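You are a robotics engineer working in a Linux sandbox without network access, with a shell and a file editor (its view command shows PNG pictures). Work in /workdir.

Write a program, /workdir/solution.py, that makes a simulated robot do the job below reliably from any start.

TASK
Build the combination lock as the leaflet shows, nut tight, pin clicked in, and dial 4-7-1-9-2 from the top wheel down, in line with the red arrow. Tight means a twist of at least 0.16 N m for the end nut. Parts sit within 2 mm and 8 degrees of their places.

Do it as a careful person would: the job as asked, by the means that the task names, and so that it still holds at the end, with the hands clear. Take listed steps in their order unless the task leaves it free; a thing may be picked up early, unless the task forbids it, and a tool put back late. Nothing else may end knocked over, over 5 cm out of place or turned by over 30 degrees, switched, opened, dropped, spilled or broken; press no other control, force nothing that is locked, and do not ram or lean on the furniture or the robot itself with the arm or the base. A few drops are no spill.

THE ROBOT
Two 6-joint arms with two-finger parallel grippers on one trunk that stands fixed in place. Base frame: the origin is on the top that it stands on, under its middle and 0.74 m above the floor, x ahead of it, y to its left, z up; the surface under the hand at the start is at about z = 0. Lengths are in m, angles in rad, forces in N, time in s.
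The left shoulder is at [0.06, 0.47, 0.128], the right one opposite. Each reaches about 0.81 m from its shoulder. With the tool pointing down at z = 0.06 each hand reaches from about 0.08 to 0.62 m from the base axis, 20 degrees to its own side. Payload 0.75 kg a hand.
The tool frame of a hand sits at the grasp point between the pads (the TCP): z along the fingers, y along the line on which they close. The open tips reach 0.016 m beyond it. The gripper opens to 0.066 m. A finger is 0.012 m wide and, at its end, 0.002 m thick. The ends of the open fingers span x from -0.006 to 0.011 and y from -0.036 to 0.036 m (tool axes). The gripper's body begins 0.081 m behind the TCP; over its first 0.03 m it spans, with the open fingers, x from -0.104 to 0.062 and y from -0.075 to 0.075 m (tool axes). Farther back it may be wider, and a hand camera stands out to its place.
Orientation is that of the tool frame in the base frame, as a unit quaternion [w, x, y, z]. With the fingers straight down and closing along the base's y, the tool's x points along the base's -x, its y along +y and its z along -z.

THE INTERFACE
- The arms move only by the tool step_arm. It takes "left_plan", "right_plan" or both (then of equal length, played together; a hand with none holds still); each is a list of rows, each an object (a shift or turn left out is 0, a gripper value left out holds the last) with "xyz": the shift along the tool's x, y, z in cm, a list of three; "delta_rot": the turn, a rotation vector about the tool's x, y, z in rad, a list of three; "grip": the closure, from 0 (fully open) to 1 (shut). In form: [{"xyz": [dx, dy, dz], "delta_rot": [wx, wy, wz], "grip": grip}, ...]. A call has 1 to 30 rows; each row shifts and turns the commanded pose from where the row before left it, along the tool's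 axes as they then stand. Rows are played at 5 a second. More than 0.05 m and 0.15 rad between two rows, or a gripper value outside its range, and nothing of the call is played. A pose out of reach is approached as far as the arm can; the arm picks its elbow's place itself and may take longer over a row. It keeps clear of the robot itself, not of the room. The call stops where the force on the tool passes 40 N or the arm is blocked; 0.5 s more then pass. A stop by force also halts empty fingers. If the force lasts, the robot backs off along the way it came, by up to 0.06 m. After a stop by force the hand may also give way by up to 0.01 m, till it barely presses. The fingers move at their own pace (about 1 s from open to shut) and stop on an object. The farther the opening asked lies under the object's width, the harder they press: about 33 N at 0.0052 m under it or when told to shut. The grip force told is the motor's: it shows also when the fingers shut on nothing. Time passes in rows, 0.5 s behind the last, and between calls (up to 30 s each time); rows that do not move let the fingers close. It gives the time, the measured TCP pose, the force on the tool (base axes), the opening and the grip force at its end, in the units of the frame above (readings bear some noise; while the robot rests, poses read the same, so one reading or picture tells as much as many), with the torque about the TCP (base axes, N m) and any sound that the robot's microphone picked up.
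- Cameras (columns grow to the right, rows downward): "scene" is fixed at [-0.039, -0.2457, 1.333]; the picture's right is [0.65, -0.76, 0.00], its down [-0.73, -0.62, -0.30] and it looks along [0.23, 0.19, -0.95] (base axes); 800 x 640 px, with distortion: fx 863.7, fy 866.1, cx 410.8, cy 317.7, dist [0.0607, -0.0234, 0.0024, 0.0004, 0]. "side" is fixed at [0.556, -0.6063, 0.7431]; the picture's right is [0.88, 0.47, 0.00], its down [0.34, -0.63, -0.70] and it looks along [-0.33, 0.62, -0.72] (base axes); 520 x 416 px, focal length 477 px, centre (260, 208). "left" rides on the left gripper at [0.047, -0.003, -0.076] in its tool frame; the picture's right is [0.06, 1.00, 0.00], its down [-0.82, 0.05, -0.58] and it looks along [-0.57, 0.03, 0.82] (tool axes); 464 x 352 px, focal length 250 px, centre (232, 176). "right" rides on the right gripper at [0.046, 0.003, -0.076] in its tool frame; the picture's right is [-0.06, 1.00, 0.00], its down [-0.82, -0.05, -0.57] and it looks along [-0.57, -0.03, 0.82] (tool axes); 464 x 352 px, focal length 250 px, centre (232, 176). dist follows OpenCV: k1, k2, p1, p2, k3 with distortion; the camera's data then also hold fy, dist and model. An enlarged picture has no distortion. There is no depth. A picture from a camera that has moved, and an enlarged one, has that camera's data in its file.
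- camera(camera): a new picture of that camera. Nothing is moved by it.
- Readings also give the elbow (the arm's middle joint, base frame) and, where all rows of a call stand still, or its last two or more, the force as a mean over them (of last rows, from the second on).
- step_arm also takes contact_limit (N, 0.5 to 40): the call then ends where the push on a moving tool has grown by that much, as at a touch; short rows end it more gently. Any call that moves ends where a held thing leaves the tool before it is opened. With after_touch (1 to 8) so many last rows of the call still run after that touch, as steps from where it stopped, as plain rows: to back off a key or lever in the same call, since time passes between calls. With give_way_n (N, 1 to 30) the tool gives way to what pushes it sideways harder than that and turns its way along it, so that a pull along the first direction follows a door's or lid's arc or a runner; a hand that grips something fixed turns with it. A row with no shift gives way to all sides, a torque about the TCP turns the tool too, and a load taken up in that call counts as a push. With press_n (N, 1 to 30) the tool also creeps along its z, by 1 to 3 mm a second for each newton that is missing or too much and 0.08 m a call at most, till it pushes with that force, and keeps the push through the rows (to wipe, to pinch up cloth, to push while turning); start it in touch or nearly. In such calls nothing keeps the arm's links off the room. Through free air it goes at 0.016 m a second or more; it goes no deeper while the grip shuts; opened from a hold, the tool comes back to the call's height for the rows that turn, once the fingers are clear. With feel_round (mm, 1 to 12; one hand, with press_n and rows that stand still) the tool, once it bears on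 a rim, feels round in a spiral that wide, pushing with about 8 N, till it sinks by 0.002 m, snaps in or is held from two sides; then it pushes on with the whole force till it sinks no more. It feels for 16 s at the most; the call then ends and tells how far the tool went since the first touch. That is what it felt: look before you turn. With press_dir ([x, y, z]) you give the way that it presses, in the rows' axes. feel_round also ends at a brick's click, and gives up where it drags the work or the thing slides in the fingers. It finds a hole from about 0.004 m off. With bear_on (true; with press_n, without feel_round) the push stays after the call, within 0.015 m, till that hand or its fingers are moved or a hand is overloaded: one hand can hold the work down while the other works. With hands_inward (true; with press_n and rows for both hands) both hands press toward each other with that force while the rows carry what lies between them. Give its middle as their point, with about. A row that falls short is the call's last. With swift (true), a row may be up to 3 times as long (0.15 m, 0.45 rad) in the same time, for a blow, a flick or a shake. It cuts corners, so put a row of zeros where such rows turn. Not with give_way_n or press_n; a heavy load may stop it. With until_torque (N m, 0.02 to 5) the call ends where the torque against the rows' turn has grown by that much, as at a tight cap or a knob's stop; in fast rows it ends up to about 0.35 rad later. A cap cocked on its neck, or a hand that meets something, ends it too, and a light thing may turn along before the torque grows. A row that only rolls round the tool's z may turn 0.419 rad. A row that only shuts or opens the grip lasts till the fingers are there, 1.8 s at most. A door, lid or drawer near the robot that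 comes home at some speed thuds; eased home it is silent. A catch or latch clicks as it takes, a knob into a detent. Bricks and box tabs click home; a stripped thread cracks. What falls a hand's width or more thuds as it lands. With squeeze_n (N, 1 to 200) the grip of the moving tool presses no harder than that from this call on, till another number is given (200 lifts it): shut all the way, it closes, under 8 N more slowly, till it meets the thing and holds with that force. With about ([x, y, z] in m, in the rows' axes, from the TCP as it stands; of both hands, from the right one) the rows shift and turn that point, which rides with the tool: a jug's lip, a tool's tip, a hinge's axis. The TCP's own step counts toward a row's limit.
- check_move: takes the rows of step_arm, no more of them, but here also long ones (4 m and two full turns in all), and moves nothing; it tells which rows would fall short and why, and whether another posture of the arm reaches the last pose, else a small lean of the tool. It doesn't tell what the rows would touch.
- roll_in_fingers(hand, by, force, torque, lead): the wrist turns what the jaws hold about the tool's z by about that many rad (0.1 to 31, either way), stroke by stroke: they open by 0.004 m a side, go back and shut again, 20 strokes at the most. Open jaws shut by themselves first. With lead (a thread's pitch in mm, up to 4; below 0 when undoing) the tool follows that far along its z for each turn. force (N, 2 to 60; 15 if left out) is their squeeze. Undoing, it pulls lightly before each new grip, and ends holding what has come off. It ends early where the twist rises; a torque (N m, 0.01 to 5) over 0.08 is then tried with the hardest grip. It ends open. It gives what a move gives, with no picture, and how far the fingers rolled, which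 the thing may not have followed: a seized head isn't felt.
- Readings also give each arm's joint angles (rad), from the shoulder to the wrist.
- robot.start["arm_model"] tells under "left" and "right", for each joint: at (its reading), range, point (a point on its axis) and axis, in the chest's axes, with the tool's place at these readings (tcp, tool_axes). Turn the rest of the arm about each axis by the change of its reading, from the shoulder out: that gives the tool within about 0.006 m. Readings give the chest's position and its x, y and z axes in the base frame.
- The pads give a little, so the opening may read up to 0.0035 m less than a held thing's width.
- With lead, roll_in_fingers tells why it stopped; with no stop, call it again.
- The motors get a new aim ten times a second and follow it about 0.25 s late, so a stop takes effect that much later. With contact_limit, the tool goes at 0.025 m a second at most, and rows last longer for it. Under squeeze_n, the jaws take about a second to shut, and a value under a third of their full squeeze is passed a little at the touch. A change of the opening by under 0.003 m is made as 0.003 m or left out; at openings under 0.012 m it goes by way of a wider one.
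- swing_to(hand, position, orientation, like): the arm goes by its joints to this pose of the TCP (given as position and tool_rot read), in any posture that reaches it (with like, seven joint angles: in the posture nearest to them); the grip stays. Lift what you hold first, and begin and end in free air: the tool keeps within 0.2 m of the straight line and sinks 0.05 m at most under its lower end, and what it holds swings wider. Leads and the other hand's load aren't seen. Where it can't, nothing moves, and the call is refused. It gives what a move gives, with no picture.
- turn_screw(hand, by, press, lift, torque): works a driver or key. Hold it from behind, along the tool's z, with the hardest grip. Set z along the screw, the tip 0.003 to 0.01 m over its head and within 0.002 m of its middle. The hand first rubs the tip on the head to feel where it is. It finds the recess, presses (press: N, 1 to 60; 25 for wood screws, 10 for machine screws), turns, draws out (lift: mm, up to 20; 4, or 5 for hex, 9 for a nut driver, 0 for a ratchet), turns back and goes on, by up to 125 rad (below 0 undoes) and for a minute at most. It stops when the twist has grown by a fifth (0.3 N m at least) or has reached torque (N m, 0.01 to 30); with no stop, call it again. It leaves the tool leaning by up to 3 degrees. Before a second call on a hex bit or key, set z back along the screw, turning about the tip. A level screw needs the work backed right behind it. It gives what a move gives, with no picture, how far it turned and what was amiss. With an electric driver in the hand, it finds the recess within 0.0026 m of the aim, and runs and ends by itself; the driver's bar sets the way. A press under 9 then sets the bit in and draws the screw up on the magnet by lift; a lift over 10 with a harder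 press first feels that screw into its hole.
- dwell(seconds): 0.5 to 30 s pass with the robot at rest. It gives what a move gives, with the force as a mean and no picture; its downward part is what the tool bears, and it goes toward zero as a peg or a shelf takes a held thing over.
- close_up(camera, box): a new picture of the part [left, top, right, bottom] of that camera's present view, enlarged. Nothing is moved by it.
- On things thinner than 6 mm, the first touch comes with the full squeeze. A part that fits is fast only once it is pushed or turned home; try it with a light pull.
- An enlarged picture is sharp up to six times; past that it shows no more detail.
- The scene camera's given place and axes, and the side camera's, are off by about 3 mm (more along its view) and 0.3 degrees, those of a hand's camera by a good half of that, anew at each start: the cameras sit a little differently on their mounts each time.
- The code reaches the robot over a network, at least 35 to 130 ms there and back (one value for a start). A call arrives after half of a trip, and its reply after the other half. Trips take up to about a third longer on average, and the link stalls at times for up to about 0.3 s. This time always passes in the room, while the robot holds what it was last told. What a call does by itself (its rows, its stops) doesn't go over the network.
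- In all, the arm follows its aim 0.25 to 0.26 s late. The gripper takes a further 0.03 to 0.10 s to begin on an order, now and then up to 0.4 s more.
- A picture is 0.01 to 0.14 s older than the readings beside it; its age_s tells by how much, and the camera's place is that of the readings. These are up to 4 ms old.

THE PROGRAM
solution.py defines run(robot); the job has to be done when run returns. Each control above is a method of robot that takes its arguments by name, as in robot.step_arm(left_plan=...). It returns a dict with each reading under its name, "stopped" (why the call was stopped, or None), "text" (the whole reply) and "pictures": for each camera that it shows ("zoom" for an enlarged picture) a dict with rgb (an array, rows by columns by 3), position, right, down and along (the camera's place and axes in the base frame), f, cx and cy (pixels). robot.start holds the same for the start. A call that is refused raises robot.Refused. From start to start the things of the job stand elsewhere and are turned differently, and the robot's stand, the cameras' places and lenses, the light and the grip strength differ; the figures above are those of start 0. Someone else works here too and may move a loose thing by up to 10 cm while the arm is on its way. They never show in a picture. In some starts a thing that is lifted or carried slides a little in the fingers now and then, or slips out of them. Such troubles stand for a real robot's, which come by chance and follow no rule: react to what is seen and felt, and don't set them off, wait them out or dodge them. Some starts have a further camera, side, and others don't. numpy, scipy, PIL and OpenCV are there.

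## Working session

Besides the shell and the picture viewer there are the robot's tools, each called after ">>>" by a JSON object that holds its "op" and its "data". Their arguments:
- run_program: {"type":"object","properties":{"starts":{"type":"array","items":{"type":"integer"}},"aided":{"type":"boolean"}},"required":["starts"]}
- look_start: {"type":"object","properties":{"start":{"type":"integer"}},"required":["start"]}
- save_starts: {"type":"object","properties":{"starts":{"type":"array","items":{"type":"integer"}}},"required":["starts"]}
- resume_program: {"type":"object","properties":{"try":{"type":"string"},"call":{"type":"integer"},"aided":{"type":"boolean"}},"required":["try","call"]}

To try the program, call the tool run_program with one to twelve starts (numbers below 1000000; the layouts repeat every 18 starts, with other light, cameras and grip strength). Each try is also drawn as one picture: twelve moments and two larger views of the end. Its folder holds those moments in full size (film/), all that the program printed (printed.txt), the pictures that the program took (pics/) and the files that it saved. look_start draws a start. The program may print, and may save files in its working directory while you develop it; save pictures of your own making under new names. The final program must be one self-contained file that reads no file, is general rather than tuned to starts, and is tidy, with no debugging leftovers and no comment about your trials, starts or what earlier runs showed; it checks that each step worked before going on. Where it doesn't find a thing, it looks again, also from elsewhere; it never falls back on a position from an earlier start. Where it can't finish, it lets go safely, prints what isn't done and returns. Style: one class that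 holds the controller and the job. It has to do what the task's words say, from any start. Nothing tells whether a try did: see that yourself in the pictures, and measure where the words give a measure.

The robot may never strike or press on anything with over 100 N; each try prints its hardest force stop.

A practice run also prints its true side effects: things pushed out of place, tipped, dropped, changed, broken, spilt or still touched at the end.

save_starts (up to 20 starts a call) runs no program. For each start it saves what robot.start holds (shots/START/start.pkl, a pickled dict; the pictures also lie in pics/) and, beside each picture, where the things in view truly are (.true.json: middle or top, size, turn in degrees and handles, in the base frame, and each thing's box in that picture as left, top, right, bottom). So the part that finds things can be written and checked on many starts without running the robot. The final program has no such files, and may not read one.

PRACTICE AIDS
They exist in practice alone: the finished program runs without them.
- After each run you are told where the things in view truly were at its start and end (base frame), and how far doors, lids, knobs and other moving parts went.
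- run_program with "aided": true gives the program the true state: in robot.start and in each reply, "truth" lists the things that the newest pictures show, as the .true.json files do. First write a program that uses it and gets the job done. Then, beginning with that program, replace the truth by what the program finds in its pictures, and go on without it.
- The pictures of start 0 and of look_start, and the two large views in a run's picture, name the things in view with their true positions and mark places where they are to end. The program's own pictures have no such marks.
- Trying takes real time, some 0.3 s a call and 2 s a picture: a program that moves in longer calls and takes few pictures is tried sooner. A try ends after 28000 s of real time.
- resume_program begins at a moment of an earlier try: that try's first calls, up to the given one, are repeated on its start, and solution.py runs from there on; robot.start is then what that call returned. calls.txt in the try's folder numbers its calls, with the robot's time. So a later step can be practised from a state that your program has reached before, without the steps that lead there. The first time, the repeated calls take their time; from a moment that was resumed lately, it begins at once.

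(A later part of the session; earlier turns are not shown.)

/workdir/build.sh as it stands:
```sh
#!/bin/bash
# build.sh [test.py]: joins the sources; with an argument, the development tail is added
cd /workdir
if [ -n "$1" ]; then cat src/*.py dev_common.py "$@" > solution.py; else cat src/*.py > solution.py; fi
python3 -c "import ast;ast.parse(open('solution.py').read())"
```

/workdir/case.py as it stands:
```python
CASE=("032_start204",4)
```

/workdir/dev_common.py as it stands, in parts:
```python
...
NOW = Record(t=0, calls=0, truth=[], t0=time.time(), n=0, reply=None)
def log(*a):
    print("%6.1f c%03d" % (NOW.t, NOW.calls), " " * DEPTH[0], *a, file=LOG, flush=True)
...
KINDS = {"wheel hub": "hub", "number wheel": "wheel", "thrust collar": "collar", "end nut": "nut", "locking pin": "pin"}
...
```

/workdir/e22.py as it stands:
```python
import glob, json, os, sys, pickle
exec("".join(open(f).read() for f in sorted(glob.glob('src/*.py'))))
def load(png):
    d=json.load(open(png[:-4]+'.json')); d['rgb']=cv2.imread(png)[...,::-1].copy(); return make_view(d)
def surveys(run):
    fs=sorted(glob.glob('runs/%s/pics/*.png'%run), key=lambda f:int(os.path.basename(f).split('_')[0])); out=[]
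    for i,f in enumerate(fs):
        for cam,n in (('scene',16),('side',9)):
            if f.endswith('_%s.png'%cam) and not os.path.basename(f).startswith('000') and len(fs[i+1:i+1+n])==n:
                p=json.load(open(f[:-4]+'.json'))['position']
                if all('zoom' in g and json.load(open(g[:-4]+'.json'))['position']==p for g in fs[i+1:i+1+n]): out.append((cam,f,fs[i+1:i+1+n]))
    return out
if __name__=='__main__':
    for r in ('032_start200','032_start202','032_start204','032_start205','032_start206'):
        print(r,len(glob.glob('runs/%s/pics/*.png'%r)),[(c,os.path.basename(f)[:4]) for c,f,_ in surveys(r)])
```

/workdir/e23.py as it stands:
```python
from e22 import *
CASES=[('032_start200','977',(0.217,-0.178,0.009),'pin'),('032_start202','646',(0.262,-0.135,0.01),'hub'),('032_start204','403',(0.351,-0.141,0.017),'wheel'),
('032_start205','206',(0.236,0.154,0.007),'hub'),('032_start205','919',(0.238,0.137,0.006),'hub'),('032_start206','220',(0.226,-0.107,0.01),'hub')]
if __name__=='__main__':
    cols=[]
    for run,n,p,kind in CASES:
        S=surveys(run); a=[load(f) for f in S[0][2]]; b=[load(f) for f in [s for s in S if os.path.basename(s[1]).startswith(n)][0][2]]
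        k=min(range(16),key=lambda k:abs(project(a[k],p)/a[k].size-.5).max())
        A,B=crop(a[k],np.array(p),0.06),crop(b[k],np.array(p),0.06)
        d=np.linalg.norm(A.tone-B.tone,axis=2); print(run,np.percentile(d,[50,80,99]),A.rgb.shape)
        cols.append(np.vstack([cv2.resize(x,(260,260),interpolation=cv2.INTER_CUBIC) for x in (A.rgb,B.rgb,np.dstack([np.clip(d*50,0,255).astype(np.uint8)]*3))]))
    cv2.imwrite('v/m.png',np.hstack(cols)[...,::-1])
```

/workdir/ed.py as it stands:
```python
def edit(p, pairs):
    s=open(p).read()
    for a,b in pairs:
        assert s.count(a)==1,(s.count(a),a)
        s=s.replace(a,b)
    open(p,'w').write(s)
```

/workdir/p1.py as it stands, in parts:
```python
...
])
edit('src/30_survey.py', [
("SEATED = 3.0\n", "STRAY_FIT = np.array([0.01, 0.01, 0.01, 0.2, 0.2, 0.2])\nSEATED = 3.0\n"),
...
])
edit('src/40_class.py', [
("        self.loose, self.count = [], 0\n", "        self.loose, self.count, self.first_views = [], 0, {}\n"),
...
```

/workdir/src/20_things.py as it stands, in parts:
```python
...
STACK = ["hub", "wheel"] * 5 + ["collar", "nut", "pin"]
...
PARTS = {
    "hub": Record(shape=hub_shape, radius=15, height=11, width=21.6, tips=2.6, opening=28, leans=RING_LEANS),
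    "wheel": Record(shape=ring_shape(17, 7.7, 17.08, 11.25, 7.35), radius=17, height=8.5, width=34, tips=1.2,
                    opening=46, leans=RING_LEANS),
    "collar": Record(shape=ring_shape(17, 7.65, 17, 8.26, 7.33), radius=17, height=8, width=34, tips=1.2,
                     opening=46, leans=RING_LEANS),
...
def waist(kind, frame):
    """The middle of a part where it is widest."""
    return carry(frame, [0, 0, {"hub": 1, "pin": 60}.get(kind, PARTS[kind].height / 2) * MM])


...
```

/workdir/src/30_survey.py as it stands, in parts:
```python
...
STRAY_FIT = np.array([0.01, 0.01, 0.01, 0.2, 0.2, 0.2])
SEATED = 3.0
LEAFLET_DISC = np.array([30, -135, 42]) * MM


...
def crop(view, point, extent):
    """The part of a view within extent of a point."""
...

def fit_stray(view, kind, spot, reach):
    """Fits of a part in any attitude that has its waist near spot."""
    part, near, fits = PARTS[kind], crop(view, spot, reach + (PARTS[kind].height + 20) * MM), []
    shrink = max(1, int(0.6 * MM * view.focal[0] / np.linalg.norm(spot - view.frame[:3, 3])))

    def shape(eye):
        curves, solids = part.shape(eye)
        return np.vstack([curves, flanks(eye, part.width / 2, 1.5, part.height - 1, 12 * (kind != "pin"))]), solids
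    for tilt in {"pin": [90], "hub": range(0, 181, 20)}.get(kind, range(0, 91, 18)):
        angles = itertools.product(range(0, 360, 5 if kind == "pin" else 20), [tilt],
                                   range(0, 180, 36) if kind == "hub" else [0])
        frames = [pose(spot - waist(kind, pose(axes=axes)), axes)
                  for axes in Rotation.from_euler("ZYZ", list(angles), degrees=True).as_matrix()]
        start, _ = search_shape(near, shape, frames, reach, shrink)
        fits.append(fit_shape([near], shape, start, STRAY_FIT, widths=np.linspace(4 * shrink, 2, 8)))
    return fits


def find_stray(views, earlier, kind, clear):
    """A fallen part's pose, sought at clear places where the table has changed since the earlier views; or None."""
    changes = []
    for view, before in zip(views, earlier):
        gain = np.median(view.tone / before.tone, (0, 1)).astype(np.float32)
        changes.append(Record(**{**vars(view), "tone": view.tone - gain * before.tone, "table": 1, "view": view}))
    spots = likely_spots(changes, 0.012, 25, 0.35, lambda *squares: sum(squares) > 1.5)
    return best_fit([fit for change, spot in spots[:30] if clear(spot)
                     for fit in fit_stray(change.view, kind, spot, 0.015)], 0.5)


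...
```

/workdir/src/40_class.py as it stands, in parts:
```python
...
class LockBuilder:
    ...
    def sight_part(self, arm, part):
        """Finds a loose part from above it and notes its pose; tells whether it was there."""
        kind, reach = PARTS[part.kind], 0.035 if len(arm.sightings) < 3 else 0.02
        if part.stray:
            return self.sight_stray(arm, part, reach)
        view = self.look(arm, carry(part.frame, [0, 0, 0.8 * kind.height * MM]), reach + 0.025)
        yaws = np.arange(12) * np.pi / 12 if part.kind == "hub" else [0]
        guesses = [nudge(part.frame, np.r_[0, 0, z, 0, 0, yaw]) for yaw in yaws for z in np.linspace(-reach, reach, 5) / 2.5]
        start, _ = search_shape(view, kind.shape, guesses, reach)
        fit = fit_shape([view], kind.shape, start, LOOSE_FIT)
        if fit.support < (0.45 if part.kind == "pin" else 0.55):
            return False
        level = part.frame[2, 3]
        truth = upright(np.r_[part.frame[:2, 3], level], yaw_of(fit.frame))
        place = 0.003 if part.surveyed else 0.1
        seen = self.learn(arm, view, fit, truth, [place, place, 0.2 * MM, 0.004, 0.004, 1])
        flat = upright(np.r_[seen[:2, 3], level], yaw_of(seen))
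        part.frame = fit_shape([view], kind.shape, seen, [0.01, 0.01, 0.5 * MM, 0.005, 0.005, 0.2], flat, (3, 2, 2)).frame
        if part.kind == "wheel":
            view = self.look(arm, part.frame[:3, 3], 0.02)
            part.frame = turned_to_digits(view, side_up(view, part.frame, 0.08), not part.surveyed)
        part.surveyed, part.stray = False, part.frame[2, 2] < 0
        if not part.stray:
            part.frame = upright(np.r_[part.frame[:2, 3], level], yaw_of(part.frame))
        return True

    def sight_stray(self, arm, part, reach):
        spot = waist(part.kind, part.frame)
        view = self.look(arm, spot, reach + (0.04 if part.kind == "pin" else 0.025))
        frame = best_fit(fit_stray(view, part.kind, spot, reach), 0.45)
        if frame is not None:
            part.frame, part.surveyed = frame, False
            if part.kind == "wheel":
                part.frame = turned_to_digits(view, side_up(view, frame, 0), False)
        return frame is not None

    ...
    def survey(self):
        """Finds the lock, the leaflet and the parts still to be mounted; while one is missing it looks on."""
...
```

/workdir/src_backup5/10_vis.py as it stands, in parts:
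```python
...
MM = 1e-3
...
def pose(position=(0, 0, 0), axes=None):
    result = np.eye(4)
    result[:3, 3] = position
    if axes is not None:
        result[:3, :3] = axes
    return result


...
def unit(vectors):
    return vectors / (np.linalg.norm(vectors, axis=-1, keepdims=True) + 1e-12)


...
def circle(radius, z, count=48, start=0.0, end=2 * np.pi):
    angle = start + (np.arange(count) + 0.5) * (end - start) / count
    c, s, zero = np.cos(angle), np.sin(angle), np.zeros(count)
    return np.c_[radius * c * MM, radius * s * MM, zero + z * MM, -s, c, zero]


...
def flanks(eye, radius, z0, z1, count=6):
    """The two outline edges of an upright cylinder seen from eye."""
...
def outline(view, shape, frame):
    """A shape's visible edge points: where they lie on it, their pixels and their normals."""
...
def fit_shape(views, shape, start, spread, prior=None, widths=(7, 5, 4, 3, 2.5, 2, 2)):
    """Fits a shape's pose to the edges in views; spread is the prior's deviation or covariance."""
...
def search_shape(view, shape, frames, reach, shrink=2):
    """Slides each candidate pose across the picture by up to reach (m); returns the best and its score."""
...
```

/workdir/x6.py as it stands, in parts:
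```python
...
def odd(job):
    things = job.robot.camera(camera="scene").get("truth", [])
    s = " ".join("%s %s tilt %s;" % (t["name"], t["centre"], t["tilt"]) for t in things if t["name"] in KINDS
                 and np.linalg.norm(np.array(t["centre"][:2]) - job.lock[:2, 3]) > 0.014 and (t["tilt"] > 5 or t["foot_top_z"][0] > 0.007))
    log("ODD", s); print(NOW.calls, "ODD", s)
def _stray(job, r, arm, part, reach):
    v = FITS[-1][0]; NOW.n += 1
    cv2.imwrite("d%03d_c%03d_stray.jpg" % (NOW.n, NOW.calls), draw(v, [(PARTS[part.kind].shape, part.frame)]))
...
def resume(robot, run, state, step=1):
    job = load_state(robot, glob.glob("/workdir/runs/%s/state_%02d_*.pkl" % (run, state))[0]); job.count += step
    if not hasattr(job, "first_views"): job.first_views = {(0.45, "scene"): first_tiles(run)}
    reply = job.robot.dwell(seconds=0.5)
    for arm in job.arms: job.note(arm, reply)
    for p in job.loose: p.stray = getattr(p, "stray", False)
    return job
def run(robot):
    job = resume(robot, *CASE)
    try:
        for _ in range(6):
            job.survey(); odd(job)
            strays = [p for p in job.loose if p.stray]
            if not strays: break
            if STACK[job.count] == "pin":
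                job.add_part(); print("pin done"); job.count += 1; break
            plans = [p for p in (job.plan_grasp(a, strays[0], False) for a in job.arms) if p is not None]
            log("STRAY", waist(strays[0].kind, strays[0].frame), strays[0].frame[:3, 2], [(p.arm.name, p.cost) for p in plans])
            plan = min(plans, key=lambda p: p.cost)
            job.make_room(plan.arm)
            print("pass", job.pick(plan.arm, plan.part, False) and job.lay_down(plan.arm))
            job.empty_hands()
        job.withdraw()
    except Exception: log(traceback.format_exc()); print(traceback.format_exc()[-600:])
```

```bash
cd /workdir && cut -c1-420 runs/034_start204/log.txt | tail -20; cat > e24.py <<'E'
from e23 import *
import time, multiprocessing as mp, e22
def one(c):
    run,n,p,kind=c
    S=surveys(run); a=[load(f) for f in S[0][2]]; b=[load(f) for f in [s for s in S if os.path.basename(s[1]).startswith(n)][0][2]]
    if run.endswith('204'): b=[load(f) for f in surveys('034_start204')[0][2]] if surveys('034_start204') else b
    out=[]; f0=e22.fit_stray
    def fs(view,kind,spot,reach):
        r=f0(view,kind,spot,reach); f=max(r,key=lambda f:f.support); out.append((f.support,f.count,np.linalg.norm(spot[:2]-p[:2])*1e3,np.degrees(np.arccos(f.frame[2,2])),view,f,spot)); return r
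    e22.fit_stray=fs; t=time.time(); r=find_stray(b,a,kind,lambda s:abs(s[1])<0.39); e22.fit_stray=f0
    out.sort(key=lambda o:-o[0])
    ims=[]
    for o in (out*3)[:3]:
        v=crop(o[4],o[6],0.05); im=cv2.resize(v.rgb,(260,260),interpolation=cv2.INTER_CUBIC)
        for q in outline(v,PARTS[kind].shape,o[5].frame)[1]: cv2.circle(im,tuple(((q+.5)*260/v.size).astype(int).tolist()),0,(0,255,0),-1)
        ims.append(im)
    return '%s %s n=%d %.0fs '%(run,kind,len(out),time.time()-t)+' '.join('%.2f/%d d%.0f t%.0f;'%o[:4] for o in out[:8]),np.vstack(ims)
if __name__=='__main__':
    with mp.Pool(2) as P: R=P.map(one,CASES)
    print('\n'.join(r[0] for r in R)); cv2.imwrite('v/m.png',np.hstack([r[1] for r in R])[...,::-1])
E
python3 e24.py
```

```text
 523.0 c566   travel -> True z 189.5 miss [ 2.8 -1.2  6.1  0.9 -2.2  0. ] sag [  6   2 -11 -16   2  13] F [-5.5  0.  -2.5] gap 27.8
 525.4 c569   travel -> True z 191.9 miss [ 1.3 -1.1  3.7  0.2 -0.7 -0.3] sag [ 10  -1 -18 -20   3  12] F [-6.3  0.4 -2.4] gap 27.8
 528.5 c572   travel -> True z 201.0 miss [-0.3 -2.1 -5.4  0.6  2.   0.3] sag [ 14  22 -15 -15   4  17] F [ 2.3 -1.6  3.5] gap 27.8
 531.4 c575   travel -> True z 197.9 miss [-2.3  1.9 -2.3  1.2  1.3 -1.2] sag [-44  30 -12  11  10 -53] F [ 1.3 -1.6  4.1] gap 27.8
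 531.4 c576   park left
 536.3 c578    travel -> True z 234.4 miss [ 3.9 -6.4 11.   3.6 -1.9  0.9] sag [ 13  -2 -21 -16   1  15] F [-2.9 -3.2 -3.9] gap 27.8
 541.9 c580   travel -> True z 187.8 miss [ 4.9 -3.2  7.8  1.7  0.8  0.2] sag [ 1 -8 -4  5  1  1] F [ -4.1 -10.3  -2.8] gap 45.8
 541.9 c581   travel -> False z 187.3 miss [122.3  -1.4   8.3   1.8   0.5  -9.9] sag [ 1 -8 -4  5  1  1] F [ -4.1 -10.3  -2.8] gap 45.8
 544.2 c583   travel -> True z 199.3 miss [-0.2 -1.  -3.6 -0.5  0.2 -0.2] sag [ 1 -4 -1  4 -1  6] F [4.9 8.6 2.8] gap 45.8
 546.3 c586   travel -> True z 192.1 miss [-0.2  1.1  3.5  0.2 -0.2  0.3] sag [ 4 -5 -8  3  3  6] F [-9.1 -8.4 -2.5] gap 45.8
 549.5 c589   travel -> True z 197.4 miss [ 2.6 -2.  -1.8  0.   0.4 -0.3] sag [-3 -8 -1  6 -1  6] F [ 3.  11.5  2.9] gap 45.8
 551.8 c592   travel -> True z 199.1 miss [ 0.2  0.8 -3.5 -0.4  0.2  0.8] sag [-5  0  0 10 -3 -8] F [2.9 7.7 2.4] gap 45.8
 554.3 c595   travel -> True z 197.1 miss [-0.6 -1.4 -1.5 -0.8 -0.  -0.4] sag [ 1  3  2 -1  1  5] F [4.5 6.1 2.3] gap 45.8
 556.4 c598   travel -> True z 188.8 miss [ 0.7  1.3  6.8  0.4 -1.   0.4] sag [ 3 -6 -3 -2 -1  3] F [-7.5 -4.2 -3.9] gap 45.8
 556.4 c599  survey -> None lock [376.5 -35.4 0.0] leaflet [557.9 -52.2 0.0] nut[244.6 105.4 0.0] hub[349.3 338.3 0.0] hub[301.3 216.7 0.0] pin[497.9 -263.7 6.0] wheel[509.9 -169.6 0.0]
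 556.4 c600  ODD number wheel [0.351, -0.141, 0.017] tilt 90;
 556.4 c600  empty_hands
 556.4 c600  park left
 556.4 c600  park right
 560.5 c602   travel -> True z 246.0 miss [ 1.3 -1.5 -0.5 -0.5  1.3 -0.5] sag [ 16   8 -10 -14   6  20] F [ 4.9 -0.3  4.2] gap 45.8
032_start200 pin n=16 2s 0.65/111 d18 t88; 0.39/111 d188 t94; 0.37/116 d213 t100; 0.18/111 d82 t88; 0.16/115 d45 t77; 0.09/114 d445 t90; 0.06/114 d366 t91; 0.03/116 d104 t90;
032_start202 hub n=12 14s 0.93/175 d2 t25; 0.78/184 d173 t162; 0.68/160 d55 t157; 0.66/149 d66 t147; 0.41/161 d166 t61; 0.17/167 d153 t82; 0.07/160 d206 t62; 0.07/160 d125 t99;
032_start204 wheel n=6 1s 0.67/43 d642 t4; 0.64/152 d103 t41; 0.62/143 d8 t54; 0.04/142 d215 t90; 0.04/153 d414 t1; 0.01/155 d219 t18;
032_start205 hub n=7 9s 0.87/194 d27 t0; 0.73/147 d5 t173; 0.56/159 d93 t81; 0.00/160 d178 t60; 0.00/140 d209 t119; 0.00/193 d197 t1; 0.00/194 d130 t1;
032_start205 hub n=11 13s 0.84/156 d5 t179; 0.62/139 d82 t104; 0.01/160 d166 t60; 0.01/162 d144 t59; 0.00/192 d329 t19; 0.00/165 d225 t59; 0.00/193 d255 t1; 0.00/184 d376 t0;
032_start206 hub n=5 6s 0.84/148 d1 t148; 0.64/167 d70 t102; 0.09/159 d128 t105; 0.05/136 d82 t139; 0.00/193 d95 t1;
```

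```bash
cd /workdir && cut -c1-200 runs/034_start204/log.txt | head -20; ls runs/034_start204 runs/034_start204/pics | head -60; grep "survey ->" runs/032_start204/log.txt | cut -c1-420; sed -n 520,532p runs/032_start204/calls.txt | cut -c1-150; wc -l runs/032_start204/calls.txt
```

```text
 484.0 c528  survey
 485.9 c530   travel -> True z 198.2 miss [-0.8  1.  -2.6  0.5  0.2  0.3] sag [ 0 -8  2 -5 -2  2] F [ 5.2 -9.5  2.1] gap 27.8
 488.4 c533   travel -> True z 194.2 miss [-1.6 -2.2  1.4  0.  -0.3 -0.9] sag [ 5 -6 -6 -7  1 -5] F [-10.1  11.1  -5. ] gap 27.8
 491.8 c536   travel -> True z 200.5 miss [ 0.3  0.7 -4.9  0.4  0.7  0.8] sag [ 1  3 -5 -5  3  3] F [ 6.4 -5.9  2.3] gap 27.8
 494.4 c539   travel -> True z 192.6 miss [ 1.1  0.2  3.  -0.5  0.3 -0.2] sag [-4 -1 -7  0  4 -5] F [-2.2  8.9 -3.6] gap 27.8
 497.5 c542   travel -> True z 193.4 miss [-0.7 -2.4  2.2  0.2 -0.5  0. ] sag [  3  -1 -12  -9   4   2] F [-8.2  7.  -3.7] gap 27.8
 500.6 c545   travel -> True z 202.1 miss [-1.4  2.3 -6.5  0.9  0.9 -0.2] sag [-2  6 -3 -2  5 -7] F [ 4.2 -6.3  2.2] gap 27.8
 503.2 c548   travel -> True z 197.2 miss [ 1.6 -1.2 -1.6  0.8 -0.   0.4] sag [  4  15  -8 -11   6   7] F [ 5.2 -5.   3.3] gap 27.8
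 507.0 c551   travel -> True z 187.4 miss [ 0.   1.1  8.3 -1.3  1.  -0.2] sag [-5 -2 -5  6  3 -7] F [ 0.4  8.6 -3.8] gap 27.8
 511.4 c554   travel -> True z 195.7 miss [ 1.  -1.4 -0.1  1.2 -0.7  0. ] sag [  6   1  -8 -13   1   7] F [ 7.4 -3.5  1.7] gap 27.8
 514.5 c557   travel -> True z 199.6 miss [-0.4  0.4 -4.   0.8  1.2 -0.4] sag [-1 15 -8 -6  5 -6] F [ 5.1 -2.6  3.9] gap 27.8
 517.0 c560   travel -> True z 190.6 miss [-0.6  1.5  5.  -1.1  0.4 -0.4] sag [ -5  -1  -6   2   3 -16] F [ 1.1  6.3 -2.7] gap 27.8
 519.4 c563   travel -> True z 199.0 miss [ 0.4  1.1 -3.4  1.5  0.5  1.2] sag [-14  14  -6   7  11  -9] F [-0.3 -4.3  2.9] gap 27.8
 523.0 c566   travel -> True z 189.5 miss [ 2.8 -1.2  6.1  0.9 -2.2  0. ] sag [  6   2 -11 -16   2  13] F [-5.5  0.  -2.5] gap 27.8
 525.4 c569   travel -> True z 191.9 miss [ 1.3 -1.1  3.7  0.2 -0.7 -0.3] sag [ 10  -1 -18 -20   3  12] F [-6.3  0.4 -2.4] gap 27.8
 528.5 c572   travel -> True z 201.0 miss [-0.3 -2.1 -5.4  0.6  2.   0.3] sag [ 14  22 -15 -15   4  17] F [ 2.3 -1.6  3.5] gap 27.8
 531.4 c575   travel -> True z 197.9 miss [-2.3  1.9 -2.3  1.2  1.3 -1.2] sag [-44  30 -12  11  10 -53] F [ 1.3 -1.6  4.1] gap 27.8
 531.4 c576   park left
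 536.3 c578    travel -> True z 234.4 miss [ 3.9 -6.4 11.   3.6 -1.9  0.9] sag [ 13  -2 -21 -16   1  15] F [-2.9 -3.2 -3.9] gap 27.8
 541.9 c580   travel -> True z 187.8 miss [ 4.9 -3.2  7.8  1.7  0.8  0.2] sag [ 1 -8 -4  5  1  1] F [ -4.1 -10.3  -2.8] gap 45.8
runs/034_start204:
calls.txt
film
film.png
leads.npy
log.txt
pics
printed.txt
solution.py

runs/034_start204/pics:
571_zoom.json
571_zoom.png
575_zoom.json
575_zoom.png
578_zoom.json
578_zoom.png
581_zoom.json
581_zoom.png
584_zoom.json
584_zoom.png
587_zoom.json
587_zoom.png
591_zoom.json
591_zoom.png
594_zoom.json
594_zoom.png
597_zoom.json
597_zoom.png
600_zoom.json
600_zoom.png
603_zoom.json
603_zoom.png
606_zoom.json
606_zoom.png
609_zoom.json
609_zoom.png
612_zoom.json
612_zoom.png
615_zoom.json
615_zoom.png
619_zoom.json
619_zoom.png
622_zoom.json
622_zoom.png
627_zoom.json
627_zoom.png
630_zoom.json
630_zoom.png
633_zoom.json
633_zoom.png
636_zoom.json
636_zoom.png
639_zoom.json
639_zoom.png
642_zoom.json
642_zoom.png
646_zoom.json
646_zoom.png
647_scene.json
  14.6 c025  survey -> None lock [376.5 -35.4 0.0] leaflet [557.9 -52.2 0.0] pin[498.3 -262.6 6.0] collar[477.0 -33.6 0.0] hub[528.5 235.2 0.0] hub[459.1 129.4 0.0] wheel[223.8 -408.3 0.0] hub[348.0 337.5 0.0] wheel[447.3 -126.5 0.0] hub[300.9 215.9 0.0] wheel[510.3 -168.3 0.0] hub[389.3 70.1 0.0] wheel[175.3 -274.2 0.0] wheel[265.8 -102.6 0.0] nut[243.2 105.9 0.0]
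 346.9 c393   survey -> None lock [376.5 -35.4 0.0] leaflet [557.9 -52.2 0.0] pin[498.3 -262.6 6.0] collar[477.0 -33.6 0.0] hub[459.1 129.4 0.0] hub[348.0 337.5 0.0] wheel[447.3 -126.5 0.0] wheel[510.3 -168.3 0.0] hub[300.9 215.9 0.0] wheel[265.8 -102.6 0.0] nut[243.2 105.9 0.0] wheel[353.7 -129.0 0.0]
 437.4 c488   survey -> None lock [376.5 -35.4 0.0] leaflet [557.9 -52.2 0.0] pin[498.3 -262.6 6.0] collar[477.0 -33.6 0.0] hub[348.0 337.5 0.0] hub[442.7 80.0 0.0] wheel[447.3 -126.5 0.0] hub[300.9 215.9 0.0] wheel[510.4 -168.3 0.0] nut[243.2 105.9 0.0] wheel[353.8 -129.0 0.0]
 499.1 c561   survey -> None lock [376.5 -35.4 0.0] leaflet [557.9 -52.2 0.0] pin[498.3 -262.6 6.0] collar[477.0 -33.6 0.0] hub[348.0 337.5 0.0] wheel[510.3 -168.3 0.0] hub[300.9 215.9 0.0] wheel[447.3 -126.5 0.0] nut[243.2 105.9 0.0] wheel[351.6 -136.2 0.0]
 515.2 c594   survey -> None lock [376.5 -35.4 0.0] leaflet [557.9 -52.2 0.0] pin[498.3 -262.6 6.0] collar[477.0 -33.6 0.0] wheel[447.3 -126.5 0.0] hub[348.0 337.5 0.0] hub[300.9 215.9 0.0] wheel[510.4 -168.3 0.0] nut[243.2 105.9 0.0] wheel[351.2 -128.8 0.0]
 531.5 c627   survey -> None lock [376.5 -35.4 0.0] leaflet [557.9 -52.2 0.0] pin[498.3 -262.6 6.0] collar[477.0 -33.6 0.0] hub[348.0 337.5 0.0] wheel[447.3 -126.5 0.0] wheel[510.4 -168.3 0.0] hub[300.9 215.9 0.0] nut[243.2 105.9 0.0] wheel[351.6 -136.3 0.0]
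 547.9 c660   survey -> None lock [376.5 -35.4 0.0] leaflet [557.9 -52.2 0.0] pin[498.3 -262.6 6.0] collar[477.0 -33.6 0.0] hub[348.0 337.5 0.0] wheel[447.3 -126.5 0.0] hub[300.9 215.9 0.0] wheel[510.4 -168.3 0.0] nut[243.2 105.9 0.0] wheel[351.6 -136.3 0.0]
 564.1 c693   survey -> None lock [376.5 -35.4 0.0] leaflet [557.9 -52.2 0.0] pin[498.3 -262.6 6.0] collar[477.0 -33.6 0.0] hub[348.0 337.5 0.0] wheel[447.3 -126.5 0.0] hub[300.9 215.9 0.0] wheel[510.3 -168.3 0.0] nut[243.2 105.9 0.0] wheel[351.6 -136.2 0.0]
 580.8 c726   survey -> None lock [376.5 -35.4 0.0] leaflet [557.9 -52.2 0.0] pin[498.3 -262.6 6.0] collar[477.0 -33.6 0.0] wheel[447.3 -126.5 0.0] hub[348.0 337.5 0.0] hub[300.9 215.9 0.0] wheel[510.3 -168.3 0.0] nut[243.2 105.9 0.0] wheel[351.6 -136.2 0.0]
 597.0 c759   survey -> None lock [376.5 -35.4 0.0] leaflet [557.9 -52.2 0.0] pin[498.3 -262.6 6.0] collar[477.0 -33.6 0.0] hub[348.0 337.5 0.0] wheel[510.3 -168.3 0.0] wheel[447.3 -126.5 0.0] hub[300.9 215.9 0.0] nut[243.2 105.9 0.0] wheel[351.6 -136.2 0.0]
 613.4 c792   survey -> None lock [376.5 -35.4 0.0] leaflet [557.9 -52.2 0.0] pin[498.3 -262.6 6.0] collar[477.0 -33.6 0.0] wheel[447.3 -126.5 0.0] wheel[510.3 -168.3 0.0] hub[348.0 337.5 0.0] hub[300.9 215.9 0.0] nut[243.2 105.9 0.0] wheel[351.6 -136.3 0.0]
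 629.6 c825   survey -> None lock [376.5 -35.4 0.0] leaflet [557.9 -52.2 0.0] pin[498.3 -262.6 6.0] collar[477.0 -33.6 0.0] hub[348.0 337.5 0.0] wheel[447.3 -126.5 0.0] hub[300.9 215.9 0.0] wheel[510.4 -168.3 0.0] nut[243.2 105.9 0.0] wheel[351.6 -136.3 0.0]
 646.0 c858   survey -> None lock [376.5 -35.4 0.0] leaflet [557.9 -52.2 0.0] pin[498.3 -262.6 6.0] collar[477.0 -33.6 0.0] wheel[447.3 -126.5 0.0] wheel[510.3 -168.3 0.0] hub[348.0 337.5 0.0] hub[300.9 215.9 0.0] nut[243.2 105.9 0.0] wheel[351.6 -136.3 0.0]
520 475.5 s step_arm
521 476.8 s step_arm
522 478.0 s step_arm
523 478.8 s step_arm
524 479.9 s step_arm
525 481.5 s step_arm
526 482.4 s step_arm
527 482.5 s close_up
528 482.9 s check_move
529 489.0 s step_arm
530 489.2 s check_move
531 494.0 s step_arm
532 494.1 s close_up
859 runs/032_start204/calls.txt
```

```bash
cd /workdir && python3 - <<'E'
from ed import edit
edit('src/40_class.py', [
('''        if fit.support < (0.45 if part.kind == "pin" else 0.55):
            return False
        level''', '''        if fit.support < (0.45 if part.kind == "pin" else 0.55) or fit.frame[2, 2] < 0.96:
            return part.kind != "pin" and self.sight_stray(arm, part, reach)
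        level'''),
('''    def sight_stray(self, arm, part, reach):
''','''    def sight_stray(self, arm, part, reach):
        """Finds a part that does not stand upright and notes its pose; tells whether it was there."""
'''),
("spot, reach), 0.45)", 'spot, reach), 0.45 if part.kind == "pin" else 0.55)'),
("part.frame, part.surveyed = frame, False", "part.frame, part.surveyed, part.stray = frame, False, True"),
])
edit('x6.py',[('''    reply = job.robot.dwell''','''    job.robot.start = {"pictures": {c: 1 for c in ("scene", "side") if glob.glob("/workdir/runs/%s/pics/*_%s.png" % (run, c))}}
    reply = job.robot.dwell'''),
('''            job.survey(); odd(job)
            strays = [p for p in job.loose if p.stray]
''','''            job.survey(); bad = odd(job)
            strays = [p for p in job.loose if p.stray or any(np.linalg.norm(p.frame[:2, 3] - b[:2]) < 0.02 for b in bad)]
'''),
('''    log("ODD", s); print(NOW.calls, "ODD", s)
''','''    log("ODD", s); print(NOW.calls, "ODD", s)
    return [np.array(t["centre"]) for t in things if KINDS.get(t["name"]) == STACK[job.count] and t["tilt"] > 5]
'''),
])
E
./build.sh t9.py x6.py case.py
```

```text
(no output)
```

>>> {"op": "resume_program", "data": {"try": "032_start204", "call": 527, "aided": true}}

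```text
start 204: the program ran to its end; ended at 586 s after 115 calls; force stops 0; side effects: none; picture: runs/035_start204/film.png
truly, at the start (base frame, m): wheel hub middle [0.342, 0.343, 0.006], turned 60.0 degrees; number wheel middle [0.259, -0.097, 0.004], turned 92.0 degrees; wheel hub middle [0.452, 0.135, 0.006], turned -133.0 degrees; number wheel middle [0.168, -0.268, 0.004], turned 53.0 degrees; wheel hub middle [0.294, 0.221, 0.006], turned 22.0 degrees; number wheel middle [0.44, -0.121, 0.004], turned -126.0 degrees; wheel hub middle [0.383, 0.076, 0.006], turned -44.0 degrees; number wheel middle [0.217, -0.402, 0.004], turned 55.0 degrees; wheel hub middle [0.522, 0.241, 0.006], turned 116.0 degrees; number wheel middle [0.503, -0.163, 0.004], turned -125.0 degrees; thrust collar middle [0.47, -0.028, 0.004], turned -93.0 degrees; end nut middle [0.237, 0.111, 0.005], turned -47.0 degrees; locking pin middle [0.491, -0.257, 0.044], turned -62.0 degrees; combination lock body middle [0.368, -0.03, 0.063], turned -90.0 degrees; pin stand middle [0.491, -0.257, 0.017], turned -62.0 degrees; combination lock leaflet middle [0.646, -0.046, 0.133], turned -90.0 degrees
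truly, at the end (base frame, m): wheel hub middle [0.342, 0.343, 0.006], turned 60.0 degrees; number wheel middle [0.37, -0.031, 0.059], turned -49.0 degrees; wheel hub middle [0.37, -0.03, 0.069], turned -92.0 degrees; number wheel middle [0.37, -0.03, 0.048], turned -153.0 degrees; wheel hub middle [0.294, 0.221, 0.006], turned 22.0 degrees; number wheel middle [0.44, -0.121, 0.004], turned -126.0 degrees; number wheel middle [0.255, -0.098, 0.004], turned 124.0 degrees; number wheel middle [0.503, -0.163, 0.004], turned -125.0 degrees; thrust collar middle [0.47, -0.028, 0.004], turned -93.0 degrees; end nut middle [0.237, 0.111, 0.005], turned -47.0 degrees; locking pin middle [0.491, -0.257, 0.044], turned -62.0 degrees
548 ODD number wheel [0.351, -0.141, 0.017] tilt 90;
pass False
571 ODD number wheel [0.351, -0.141, 0.017] tilt 90;
pass False
594 ODD number wheel [0.351, -0.141, 0.017] tilt 90;
pass True
642 ODD
```

```bash
cd /workdir && grep -v "steer ->" runs/035_start204/log.txt | cut -c1-230 | head -90; cat mont.py; ls runs/035_start204/*.jpg
```

```text
 484.0 c528  survey
 484.0 c528   park left 0.4500
 490.1 c530    travel -> True z 243.2 miss [3.3 0.  2.3 0.9 1.1 0.2] sag [ 24   4 -17 -22   3  24] F [3.9 1.7 3.1] gap 27.8
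 490.1 c530   park right 0.4500
 490.1 c547   tiles -> (namespace(rgb=array([[[113, 120, 114],
        [112, 118, 1 scene
 490.1 c547  survey -> None lock [376.5 -35.4 0.0] leaflet [557.9 -52.2 0.0] pin[498.3 -262.6 6.0] collar[477.0 -33.6 0.0] hub[348.0 337.5 0.0] wheel[510.4 -168.3 0.0] wheel[447.3 -126.5 0.0] hub[300.9 215.9 0.0] nut[243.2 105.9 0
 490.1 c548  ODD number wheel [0.351, -0.141, 0.017] tilt 90;
 490.1 c548  STRAY [ 0.36 -0.14  0.01] [-0.13 -0.8   0.59] [('right', np.float64(0.47481679165700813))]
 490.1 c548  pick right wheel False
 490.1 c548   hover right wheel False
 501.2 c550    travel -> True z 47.2 miss [ 5.6 -3.2  6.1  0.9 -0.6 -0.6] sag [ 5 -5 -5 -3  3  7] F [-4.9 -5.3  1. ] gap 53.8
 501.2 c550   hover -> cost 0.47 
 501.2 c551    sight_stray -> False d001 waist [ 360.73 -142.43    7.6 ] axis [-0.13 -0.8   0.59] tilt 54 sup [0.06 0.06 0.38 0.45 0.39 0.53 0.52 0.49]
 501.2 c551   sight_part -> False sup 0.38/149 0.45/148 0.39/150 0.53/151 0.52/150 0.49/146 d002 res [-0.14 -0.03  0.    0.12  0.02  0.11] [361.3 -139.0 5.1] yaw -99.6
 501.2 c551  pick -> False 
 501.2 c551  empty_hands
 501.2 c551  survey
 501.2 c551   park left 0.4500
 501.2 c551   park right 0.4500
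 506.7 c553    travel -> True z 247.4 miss [ 0.9 -0.7 -1.9 -0.3  1.   0.1] sag [ 14   5  -7 -13   4  15] F [ 4.3 -0.5  3.3] gap 53.8
 506.7 c570   tiles -> (namespace(rgb=array([[[114, 120, 119],
        [111, 117, 1 scene
 506.7 c570  survey -> None lock [376.5 -35.4 0.0] leaflet [557.9 -52.2 0.0] pin[498.3 -262.6 6.0] collar[477.0 -33.6 0.0] hub[348.0 337.5 0.0] wheel[510.3 -168.3 0.0] hub[300.9 215.9 0.0] wheel[447.3 -126.5 0.0] nut[243.2 105.9 0
 506.7 c571  ODD number wheel [0.351, -0.141, 0.017] tilt 90;
 506.7 c571  STRAY [ 0.36 -0.14  0.01] [-0.13 -0.8   0.58] [('right', np.float64(0.47591838516416174))]
 506.7 c571  pick right wheel False
 506.7 c571   hover right wheel False
 517.9 c573    travel -> True z 49.3 miss [ 4.2 -2.   4.8  0.8 -0.5 -0.8] sag [ 5 -3 -4 -2  1  6] F [-2.8 -4.4  1. ] gap 53.8
 517.9 c573   hover -> cost 0.48 
 517.9 c574    sight_stray -> False d003 waist [ 360.34 -142.01    8.78] axis [-0.13 -0.8   0.58] tilt 54 sup [0.06 0.05 0.42 0.35 0.35 0.46 0.49 0.46]
 517.9 c574   sight_part -> False sup 0.42/148 0.35/148 0.35/149 0.46/151 0.49/143 0.46/146 d004 res [-0.14 -0.03  0.    0.12  0.02  0.11] [360.9 -138.6 6.3] yaw -99.6
 517.9 c574  pick -> False 
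 517.9 c574  empty_hands
 517.9 c574  survey
 517.9 c574   park left 0.4500
 517.9 c574   park right 0.4500
 523.4 c576    travel -> True z 246.7 miss [-0.1 -1.1 -1.2 -0.4  1.3  0.3] sag [ 16   7  -7 -15   8  11] F [ 4.3 -1.3  3.2] gap 53.8
 523.4 c593   tiles -> (namespace(rgb=array([[[111, 118, 113],
        [111, 118, 1 scene
 523.4 c593  survey -> None lock [376.5 -35.4 0.0] leaflet [557.9 -52.2 0.0] pin[498.3 -262.6 6.0] collar[477.0 -33.6 0.0] hub[300.9 215.9 0.0] wheel[447.3 -126.5 0.0] wheel[510.4 -168.3 0.0] hub[348.0 337.5 0.0] nut[243.2 105.9 0
 523.4 c594  ODD number wheel [0.351, -0.141, 0.017] tilt 90;
 523.4 c594  STRAY [ 0.36 -0.14  0.01] [ 0.05 -0.93  0.37] [('right', np.float64(0.7766196923870452))]
 523.4 c594  pick right wheel False
 523.4 c594   hover right wheel False
 534.7 c596    travel -> True z 52.1 miss [ 5.7 -3.9  4.5  1.  -0.3 -1.2] sag [ 1 -2 -2 -1  5 -1] F [-3.8 -4.2  0.5] gap 53.8
 534.7 c596   hover -> cost 0.78 
 534.7 c597    sight_stray -> True d005 waist [ 358.69 -145.34   15.64] axis [-0.04  1.   -0.02] tilt 91 sup [0.04 0.05 0.48 0.44 0.26 0.53 0.4  0.86]
 534.7 c597   sight_part -> True sup 0.48/148 0.44/149 0.26/150 0.53/149 0.40/149 0.86/148 d006 res [-0.14 -0.03  0.    0.12  0.02  0.11] [358.9 -149.6 15.7] yaw -135.2
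 534.7 c597   hover right wheel False
 544.4 c600    travel -> True z 61.7 miss [-1.7 -0.5 -0.5  0.2  0.2 -0. ] sag [ 1 -7  7  3 -2 -1] F [0.7 1.  2.9] gap 53.8
 544.4 c600   hover -> cost 3.60 
 544.4 c601    sight_stray -> True d007 waist [ 358.22 -146.31   16.  ] axis [-0.04  1.    0.01] tilt 89 sup [0.4  0.86 0.39 0.4  0.47 0.46 0.49 0.89]
 544.4 c601   sight_part -> True sup 0.39/150 0.40/149 0.47/144 0.46/150 0.49/116 0.89/147 d008 res [-0.14 -0.03  0.    0.12  0.02  0.11] [358.4 -150.6 15.9] yaw -135.2
 545.9 c602   settle right [358.2 -145.1 26.6] 0.0012
 545.9 c602   settle -> True 
 545.9 c602   lower right [358.2 -145.1 26.0] 0.0090 0.0110
 548.2 c604   lower -> 0.0006 
 549.8 c605   grip -> None gap 32.8 z 26.3
 551.2 c607   sight_held -> True sup 0.93/100 d009 held [-1.51 -0.1  10.72] gap 32.8 axis [54.5 -2.5] yaw -108.3
 551.2 c607  pick -> True 
 551.2 c607  lay_down right
 551.2 c607   free_spot -> [260.0 -100.0 9.1] 
 562.8 c610   travel -> True z 47.5 miss [-1.3 -1.1  0.8 -0.   0.1 -0. ] sag [  2 -13  10   4  -2  -1] F [1.6 2.  2.8] gap 32.8
 562.8 c611   sight_held -> True sup 0.87/99 d010 held [-1.5  -0.08 10.59] gap 32.8 axis [54.6 -2.4] yaw -108.1
 562.8 c611   lower right [260.5 -94.3 22.1]
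 566.3 c614   lower -> 0.0015 
 566.3 c614   lower right [260.5 -94.3 11.1] 0.0050
 572.7 c620   lower -> 0.0020 
 572.7 c620   let_go right 0.0350
 573.8 c621    grip -> None gap 45.1 z 13.3
 575.2 c622  lay_down -> True 
 575.2 c622  empty_hands
 575.2 c622  survey
 575.2 c622   park left 0.4500
 575.2 c622   park right 0.4500
 581.4 c624    travel -> True z 244.2 miss [ 1.7 -3.3  1.3 -1.2  1.2 -0. ] sag [ 19   1  -3 -16   0  16] F [ 4.1 -0.2  4.7] gap 45.8
 581.4 c641   tiles -> (namespace(rgb=array([[[114, 120, 117],
        [111, 116, 1 scene
 581.4 c641  survey -> None lock [376.5 -35.4 0.0] leaflet [557.9 -52.2 0.0] pin[498.3 -262.6 6.0] collar[477.0 -33.6 0.0] hub[300.9 215.9 0.0] hub[348.0 337.5 0.0] wheel[447.3 -126.5 0.0] wheel[510.3 -168.3 0.0] wheel[261.8 -103.
 581.4 c642  ODD 
 581.4 c642  empty_hands
 581.4 c642  park left
 581.4 c642  park right
import sys,cv2,numpy as np
def mont(files,out,cols,scale=1.0,labels=None):
    ims=[cv2.imread(f) if isinstance(f,str) else f for f in files]
    ims=[cv2.resize(i,None,fx=scale,fy=scale,interpolation=cv2.INTER_AREA if scale<1 else cv2.INTER_CUBIC) for i in ims]
    h=max(i.shape[0] for i in ims);w=max(i.shape[1] for i in ims)
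    rows=(len(ims)+cols-1)//cols
    M=np.zeros((rows*h,cols*w,3),np.uint8)
    for k,i in enumerate(ims):
        i=i.copy()
        if i.ndim==2: i=cv2.cvtColor(i,cv2.COLOR_GRAY2BGR)
        lab=labels[k] if labels else (files[k].split('/')[-1][:-4] if isinstance(files[k],str) else str(k))
        cv2.putText(i,lab,(3,14),0,0.45,(0,255,255),1)
        M[k//cols*h:k//cols*h+i.shape[0],k%cols*w:k%cols*w+i.shape[1]]=i
    cv2.imwrite(out,M)
if __name__=='__main__':
    mont(sys.argv[4:],sys.argv[1],int(sys.argv[2]),float(sys.argv[3]))
runs/035_start204/d001_c551_stray.jpg
runs/035_start204/d002_c551_part.jpg
runs/035_start204/d003_c574_stray.jpg
runs/035_start204/d004_c574_part.jpg
runs/035_start204/d005_c597_stray.jpg
runs/035_start204/d006_c597_part.jpg
runs/035_start204/d007_c601_stray.jpg
runs/035_start204/d008_c601_part.jpg
runs/035_start204/d009_c607_held.jpg
runs/035_start204/d010_c611_held.jpg
runs/035_start204/survey_c547.jpg
runs/035_start204/survey_c570.jpg
runs/035_start204/survey_c593.jpg
runs/035_start204/survey_c641.jpg
```

```bash
cd /workdir && R=runs/035_start204; python3 mont.py v/m.png 3 0.55 $R/d002*.jpg $R/d004*.jpg $R/d005*.jpg $R/d007*.jpg $R/d009*.jpg $R/d010*.jpg; ls $R/pics/*.png | xargs -n1 basename | tr '\n' ' ' | cut -c1-1500
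```

```text
572_zoom.png 576_scene.png 577_zoom.png 578_zoom.png 579_zoom.png 580_zoom.png 581_zoom.png 582_zoom.png 583_zoom.png 584_zoom.png 585_zoom.png 586_zoom.png 587_zoom.png 588_zoom.png 589_zoom.png 590_zoom.png 591_zoom.png 592_zoom.png 593_scene.png 596_zoom.png 599_scene.png 600_zoom.png 601_zoom.png 602_zoom.png 603_zoom.png 604_zoom.png 605_zoom.png 606_zoom.png 607_zoom.png 608_zoom.png 609_zoom.png 610_zoom.png 611_zoom.png 612_zoom.png 613_zoom.png 614_zoom.png 615_zoom.png 616_scene.png 619_zoom.png 622_scene.png 623_zoom.png 624_zoom.png 625_zoom.png 626_zoom.png 627_zoom.png 628_zoom.png 629_zoom.png 630_zoom.png 631_zoom.png 632_zoom.png 633_zoom.png 634_zoom.png 635_zoom.png 636_zoom.png 637_zoom.png 638_zoom.png 639_scene.png 642_zoom.png 646_zoom.png 652_zoom.png 657_zoom.png 671_scene.png 672_zoom.png 673_zoom.png 674_zoom.png 675_zoom.png 676_zoom.png 677_zoom.png 678_zoom.png 679_zoom.png 680_zoom.png 681_zoom.png 682_zoom.png 683_zoom.png 684_zoom.png 685_zoom.png 686_zoom.png 687_zoom.png 688_scene.png 
```

View /workdir/v/m.png

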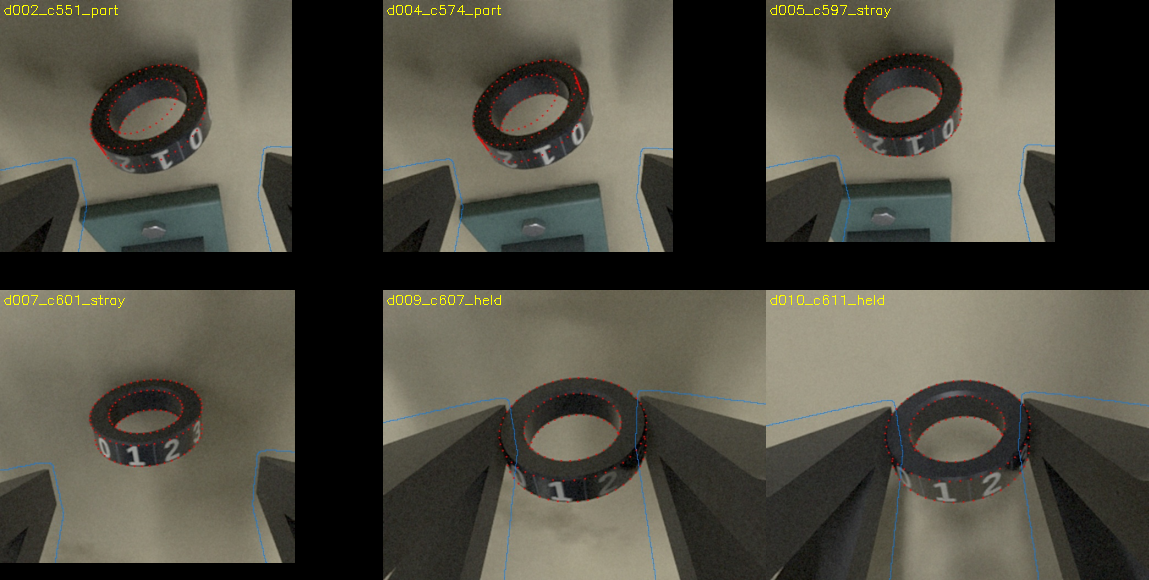

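```bash
cd /workdir && python3 - <<'E'
import re
s=open('src/30_survey.py').read()
a=s.index('def fit_stray'); b=s.index('def find_stray')
s=s[:a]+'''def fit_stray(view, kind, spot, reach):
    """Fits of a part in any attitude that has its waist near spot."""
    part, near, starts = PARTS[kind], crop(view, spot, reach + (PARTS[kind].height + 20) * MM), []
    shrink = max(1, round(CELL * MM * view.focal[0] / np.linalg.norm(spot - view.frame[:3, 3])))

    def shape(eye):
        curves, solids = part.shape(eye)
        return np.vstack([curves, flanks(eye, part.width / 2, 1.5, part.height - 1, 12 * (kind != "pin"))]), solids
    tilts = {"pin": [90], "hub": range(10, 180, 20)}.get(kind, range(10, 91, 20))
    for heading, tilt in itertools.product(range(0, 360, 5 if kind == "pin" else 20), tilts):
        angles = [(heading, tilt, spin) for spin in range(0, 180, 45 if kind == "hub" else 180)]
        frames = [pose(spot - waist(kind, pose(axes=axes)), axes)
                  for axes in Rotation.from_euler("ZYZ", angles, degrees=True).as_matrix()]
        starts.append(search_shape(near, shape, frames, reach, shrink))
    return [fit_shape([near], shape, start, STRAY_FIT, widths=np.linspace(3 * shrink, 2, 10))
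            for start, score in sorted(starts, key=lambda start: -start[1])[:TOP] if score > 0.05]


'''+s[b:]
s=s.replace("SEATED = 3.0\n","SEATED = 3.0\nCELL, TOP = 1.0, 15\n")
open('src/30_survey.py','w').write(s)
E
cat > e25.py <<'E'
from e22 import *
import e22, time, multiprocessing as mp, re
def cases():
    C=[('runs/035_start204/pics/%d_zoom.png'%n,'wheel',np.array([.3585,-.1458,.016]),np.array([-.04,1,0])) for n in (596,619,642,646)]
    return C+(pickle.load(open('stray_cases.pkl','rb')) if os.path.exists('stray_cases.pkl') else [])
def one(a):
    (f,kind,p,ax),seed,cell,top=a; e22.CELL,e22.TOP=cell,top
    rng=np.random.default_rng(seed); v=load(f); t=time.time()
    fits=fit_stray(v,kind,p+rng.uniform(-1,1,3)*[.01,.01,.01],0.02); b=max(fits,key=lambda f:f.support)
    d=b.frame[:3,2]@unit(ax); d=abs(d) if kind not in('hub','pin') else d
    return d>0.99, b.support, time.time()-t
if __name__=='__main__':
    C=cases()
    with mp.Pool(2) as P:
        for cell,top in ((0.6,15),(1,15),(1.4,15),(1,30)):
            R=np.array(P.map(one,[(c,s,cell,top) for c in C for s in range(6)])).reshape(len(C),6,3)
            print(cell,top,R[...,0].sum(1),R[...,1].min(1).round(2),R[...,2].mean().round(1))
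E
python3 e25.py; python3 e24.py
```

```text
0.6 15 [5. 5. 4. 5.] [0.5  0.53 0.47 0.53] 0.7
1 15 [6. 6. 6. 5.] [0.85 0.86 0.87 0.53] 0.4
1.4 15 [6. 6. 6. 5.] [0.85 0.86 0.87 0.53] 0.4
1 30 [6. 6. 6. 5.] [0.85 0.86 0.87 0.54] 0.6multiprocessing.pool.RemoteTraceback: 
"""
Traceback (most recent call last):
  File "/workdir/e24.py", line 10, in one
    e22.fit_stray=fs; t=time.time(); r=find_stray(b,a,kind,lambda s:abs(s[1])<0.39); e22.fit_stray=f0
                                       ~~~~~~~~~~^^^^^^^^^^^^^^^^^^^^^^^^^^^^^^^^^^
  File "<string>", line 708, in find_stray
  File "/workdir/e24.py", line 9, in fs
    r=f0(view,kind,spot,reach); f=max(r,key=lambda f:f.support); out.append((f.support,f.count,np.linalg.norm(spot[:2]-p[:2])*1e3,np.degrees(np.arccos(f.frame[2,2])),view,f,spot)); return r
                                  ~~~^^^^^^^^^^^^^^^^^^^^^^^^^^
ValueError: max() iterable argument is empty
"""

The above exception was the direct cause of the following exception:

Traceback (most recent call last):
  File "/workdir/e24.py", line 19, in <module>
    with mp.Pool(2) as P: R=P.map(one,CASES)
                            ~~~~~^^^^^^^^^^^
ValueError: max() iterable argument is empty
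```

```bash
cd /workdir && python3 - <<'E'
from ed import edit
edit('src/30_survey.py',[
('''    shrink = max(1, round(CELL * MM * view.focal[0] / np.linalg.norm(spot - view.frame[:3, 3])))
''','''    ray = spot - view.frame[:3, 3]
    shrink = max(1, round(CELL * MM * view.focal[0] / np.linalg.norm(ray)))
    spots = [spot + share * ray for share in (-0.06, 0, 0.06) if np.linalg.norm(share * ray) < reach]
'''),
('''        frames = [pose(spot - waist(kind, pose(axes=axes)), axes)
                  for axes''','''        frames = [pose(middle - waist(kind, pose(axes=axes)), axes)
                  for middle in spots for axes'''),
])
edit('e24.py',[("r=f0(view,kind,spot,reach); f=","r=f0(view,kind,spot,reach)\n        if not r: return r\n        f=")])
E
python3 e25.py; python3 e24.py
```

```text
0.6 15 [5. 5. 6. 6.] [0.5  0.53 0.64 0.69] 0.7
1 15 [6. 6. 6. 6.] [0.84 0.86 0.51 0.85] 0.5
1.4 15 [6. 6. 6. 6.] [0.86 0.86 0.87 0.85] 0.5
1 30 [6. 6. 6. 6.] [0.84 0.86 0.87 0.85] 0.7
032_start200 pin n=6 7s 0.68/111 d18 t88; 0.54/115 d188 t99; 0.42/114 d213 t98; 0.18/111 d82 t97; 0.09/114 d445 t90; 0.02/116 d495 t90;
032_start202 hub n=5 13s 0.94/176 d2 t25; 0.78/184 d173 t162; 0.70/160 d55 t156; 0.66/195 d66 t23; 0.41/145 d166 t111;
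032_start204 wheel n=3 2s 0.84/141 d8 t91; 0.73/40 d642 t39; 0.65/152 d103 t41;
032_start205 hub n=3 8s 0.89/194 d27 t0; 0.74/147 d5 t174; 0.68/159 d93 t90;
032_start205 hub n=2 11s 0.84/156 d5 t179; 0.59/184 d82 t154;
032_start206 hub n=3 6s 0.84/148 d1 t147; 0.74/159 d70 t110; 0.09/175 d128 t108;
```

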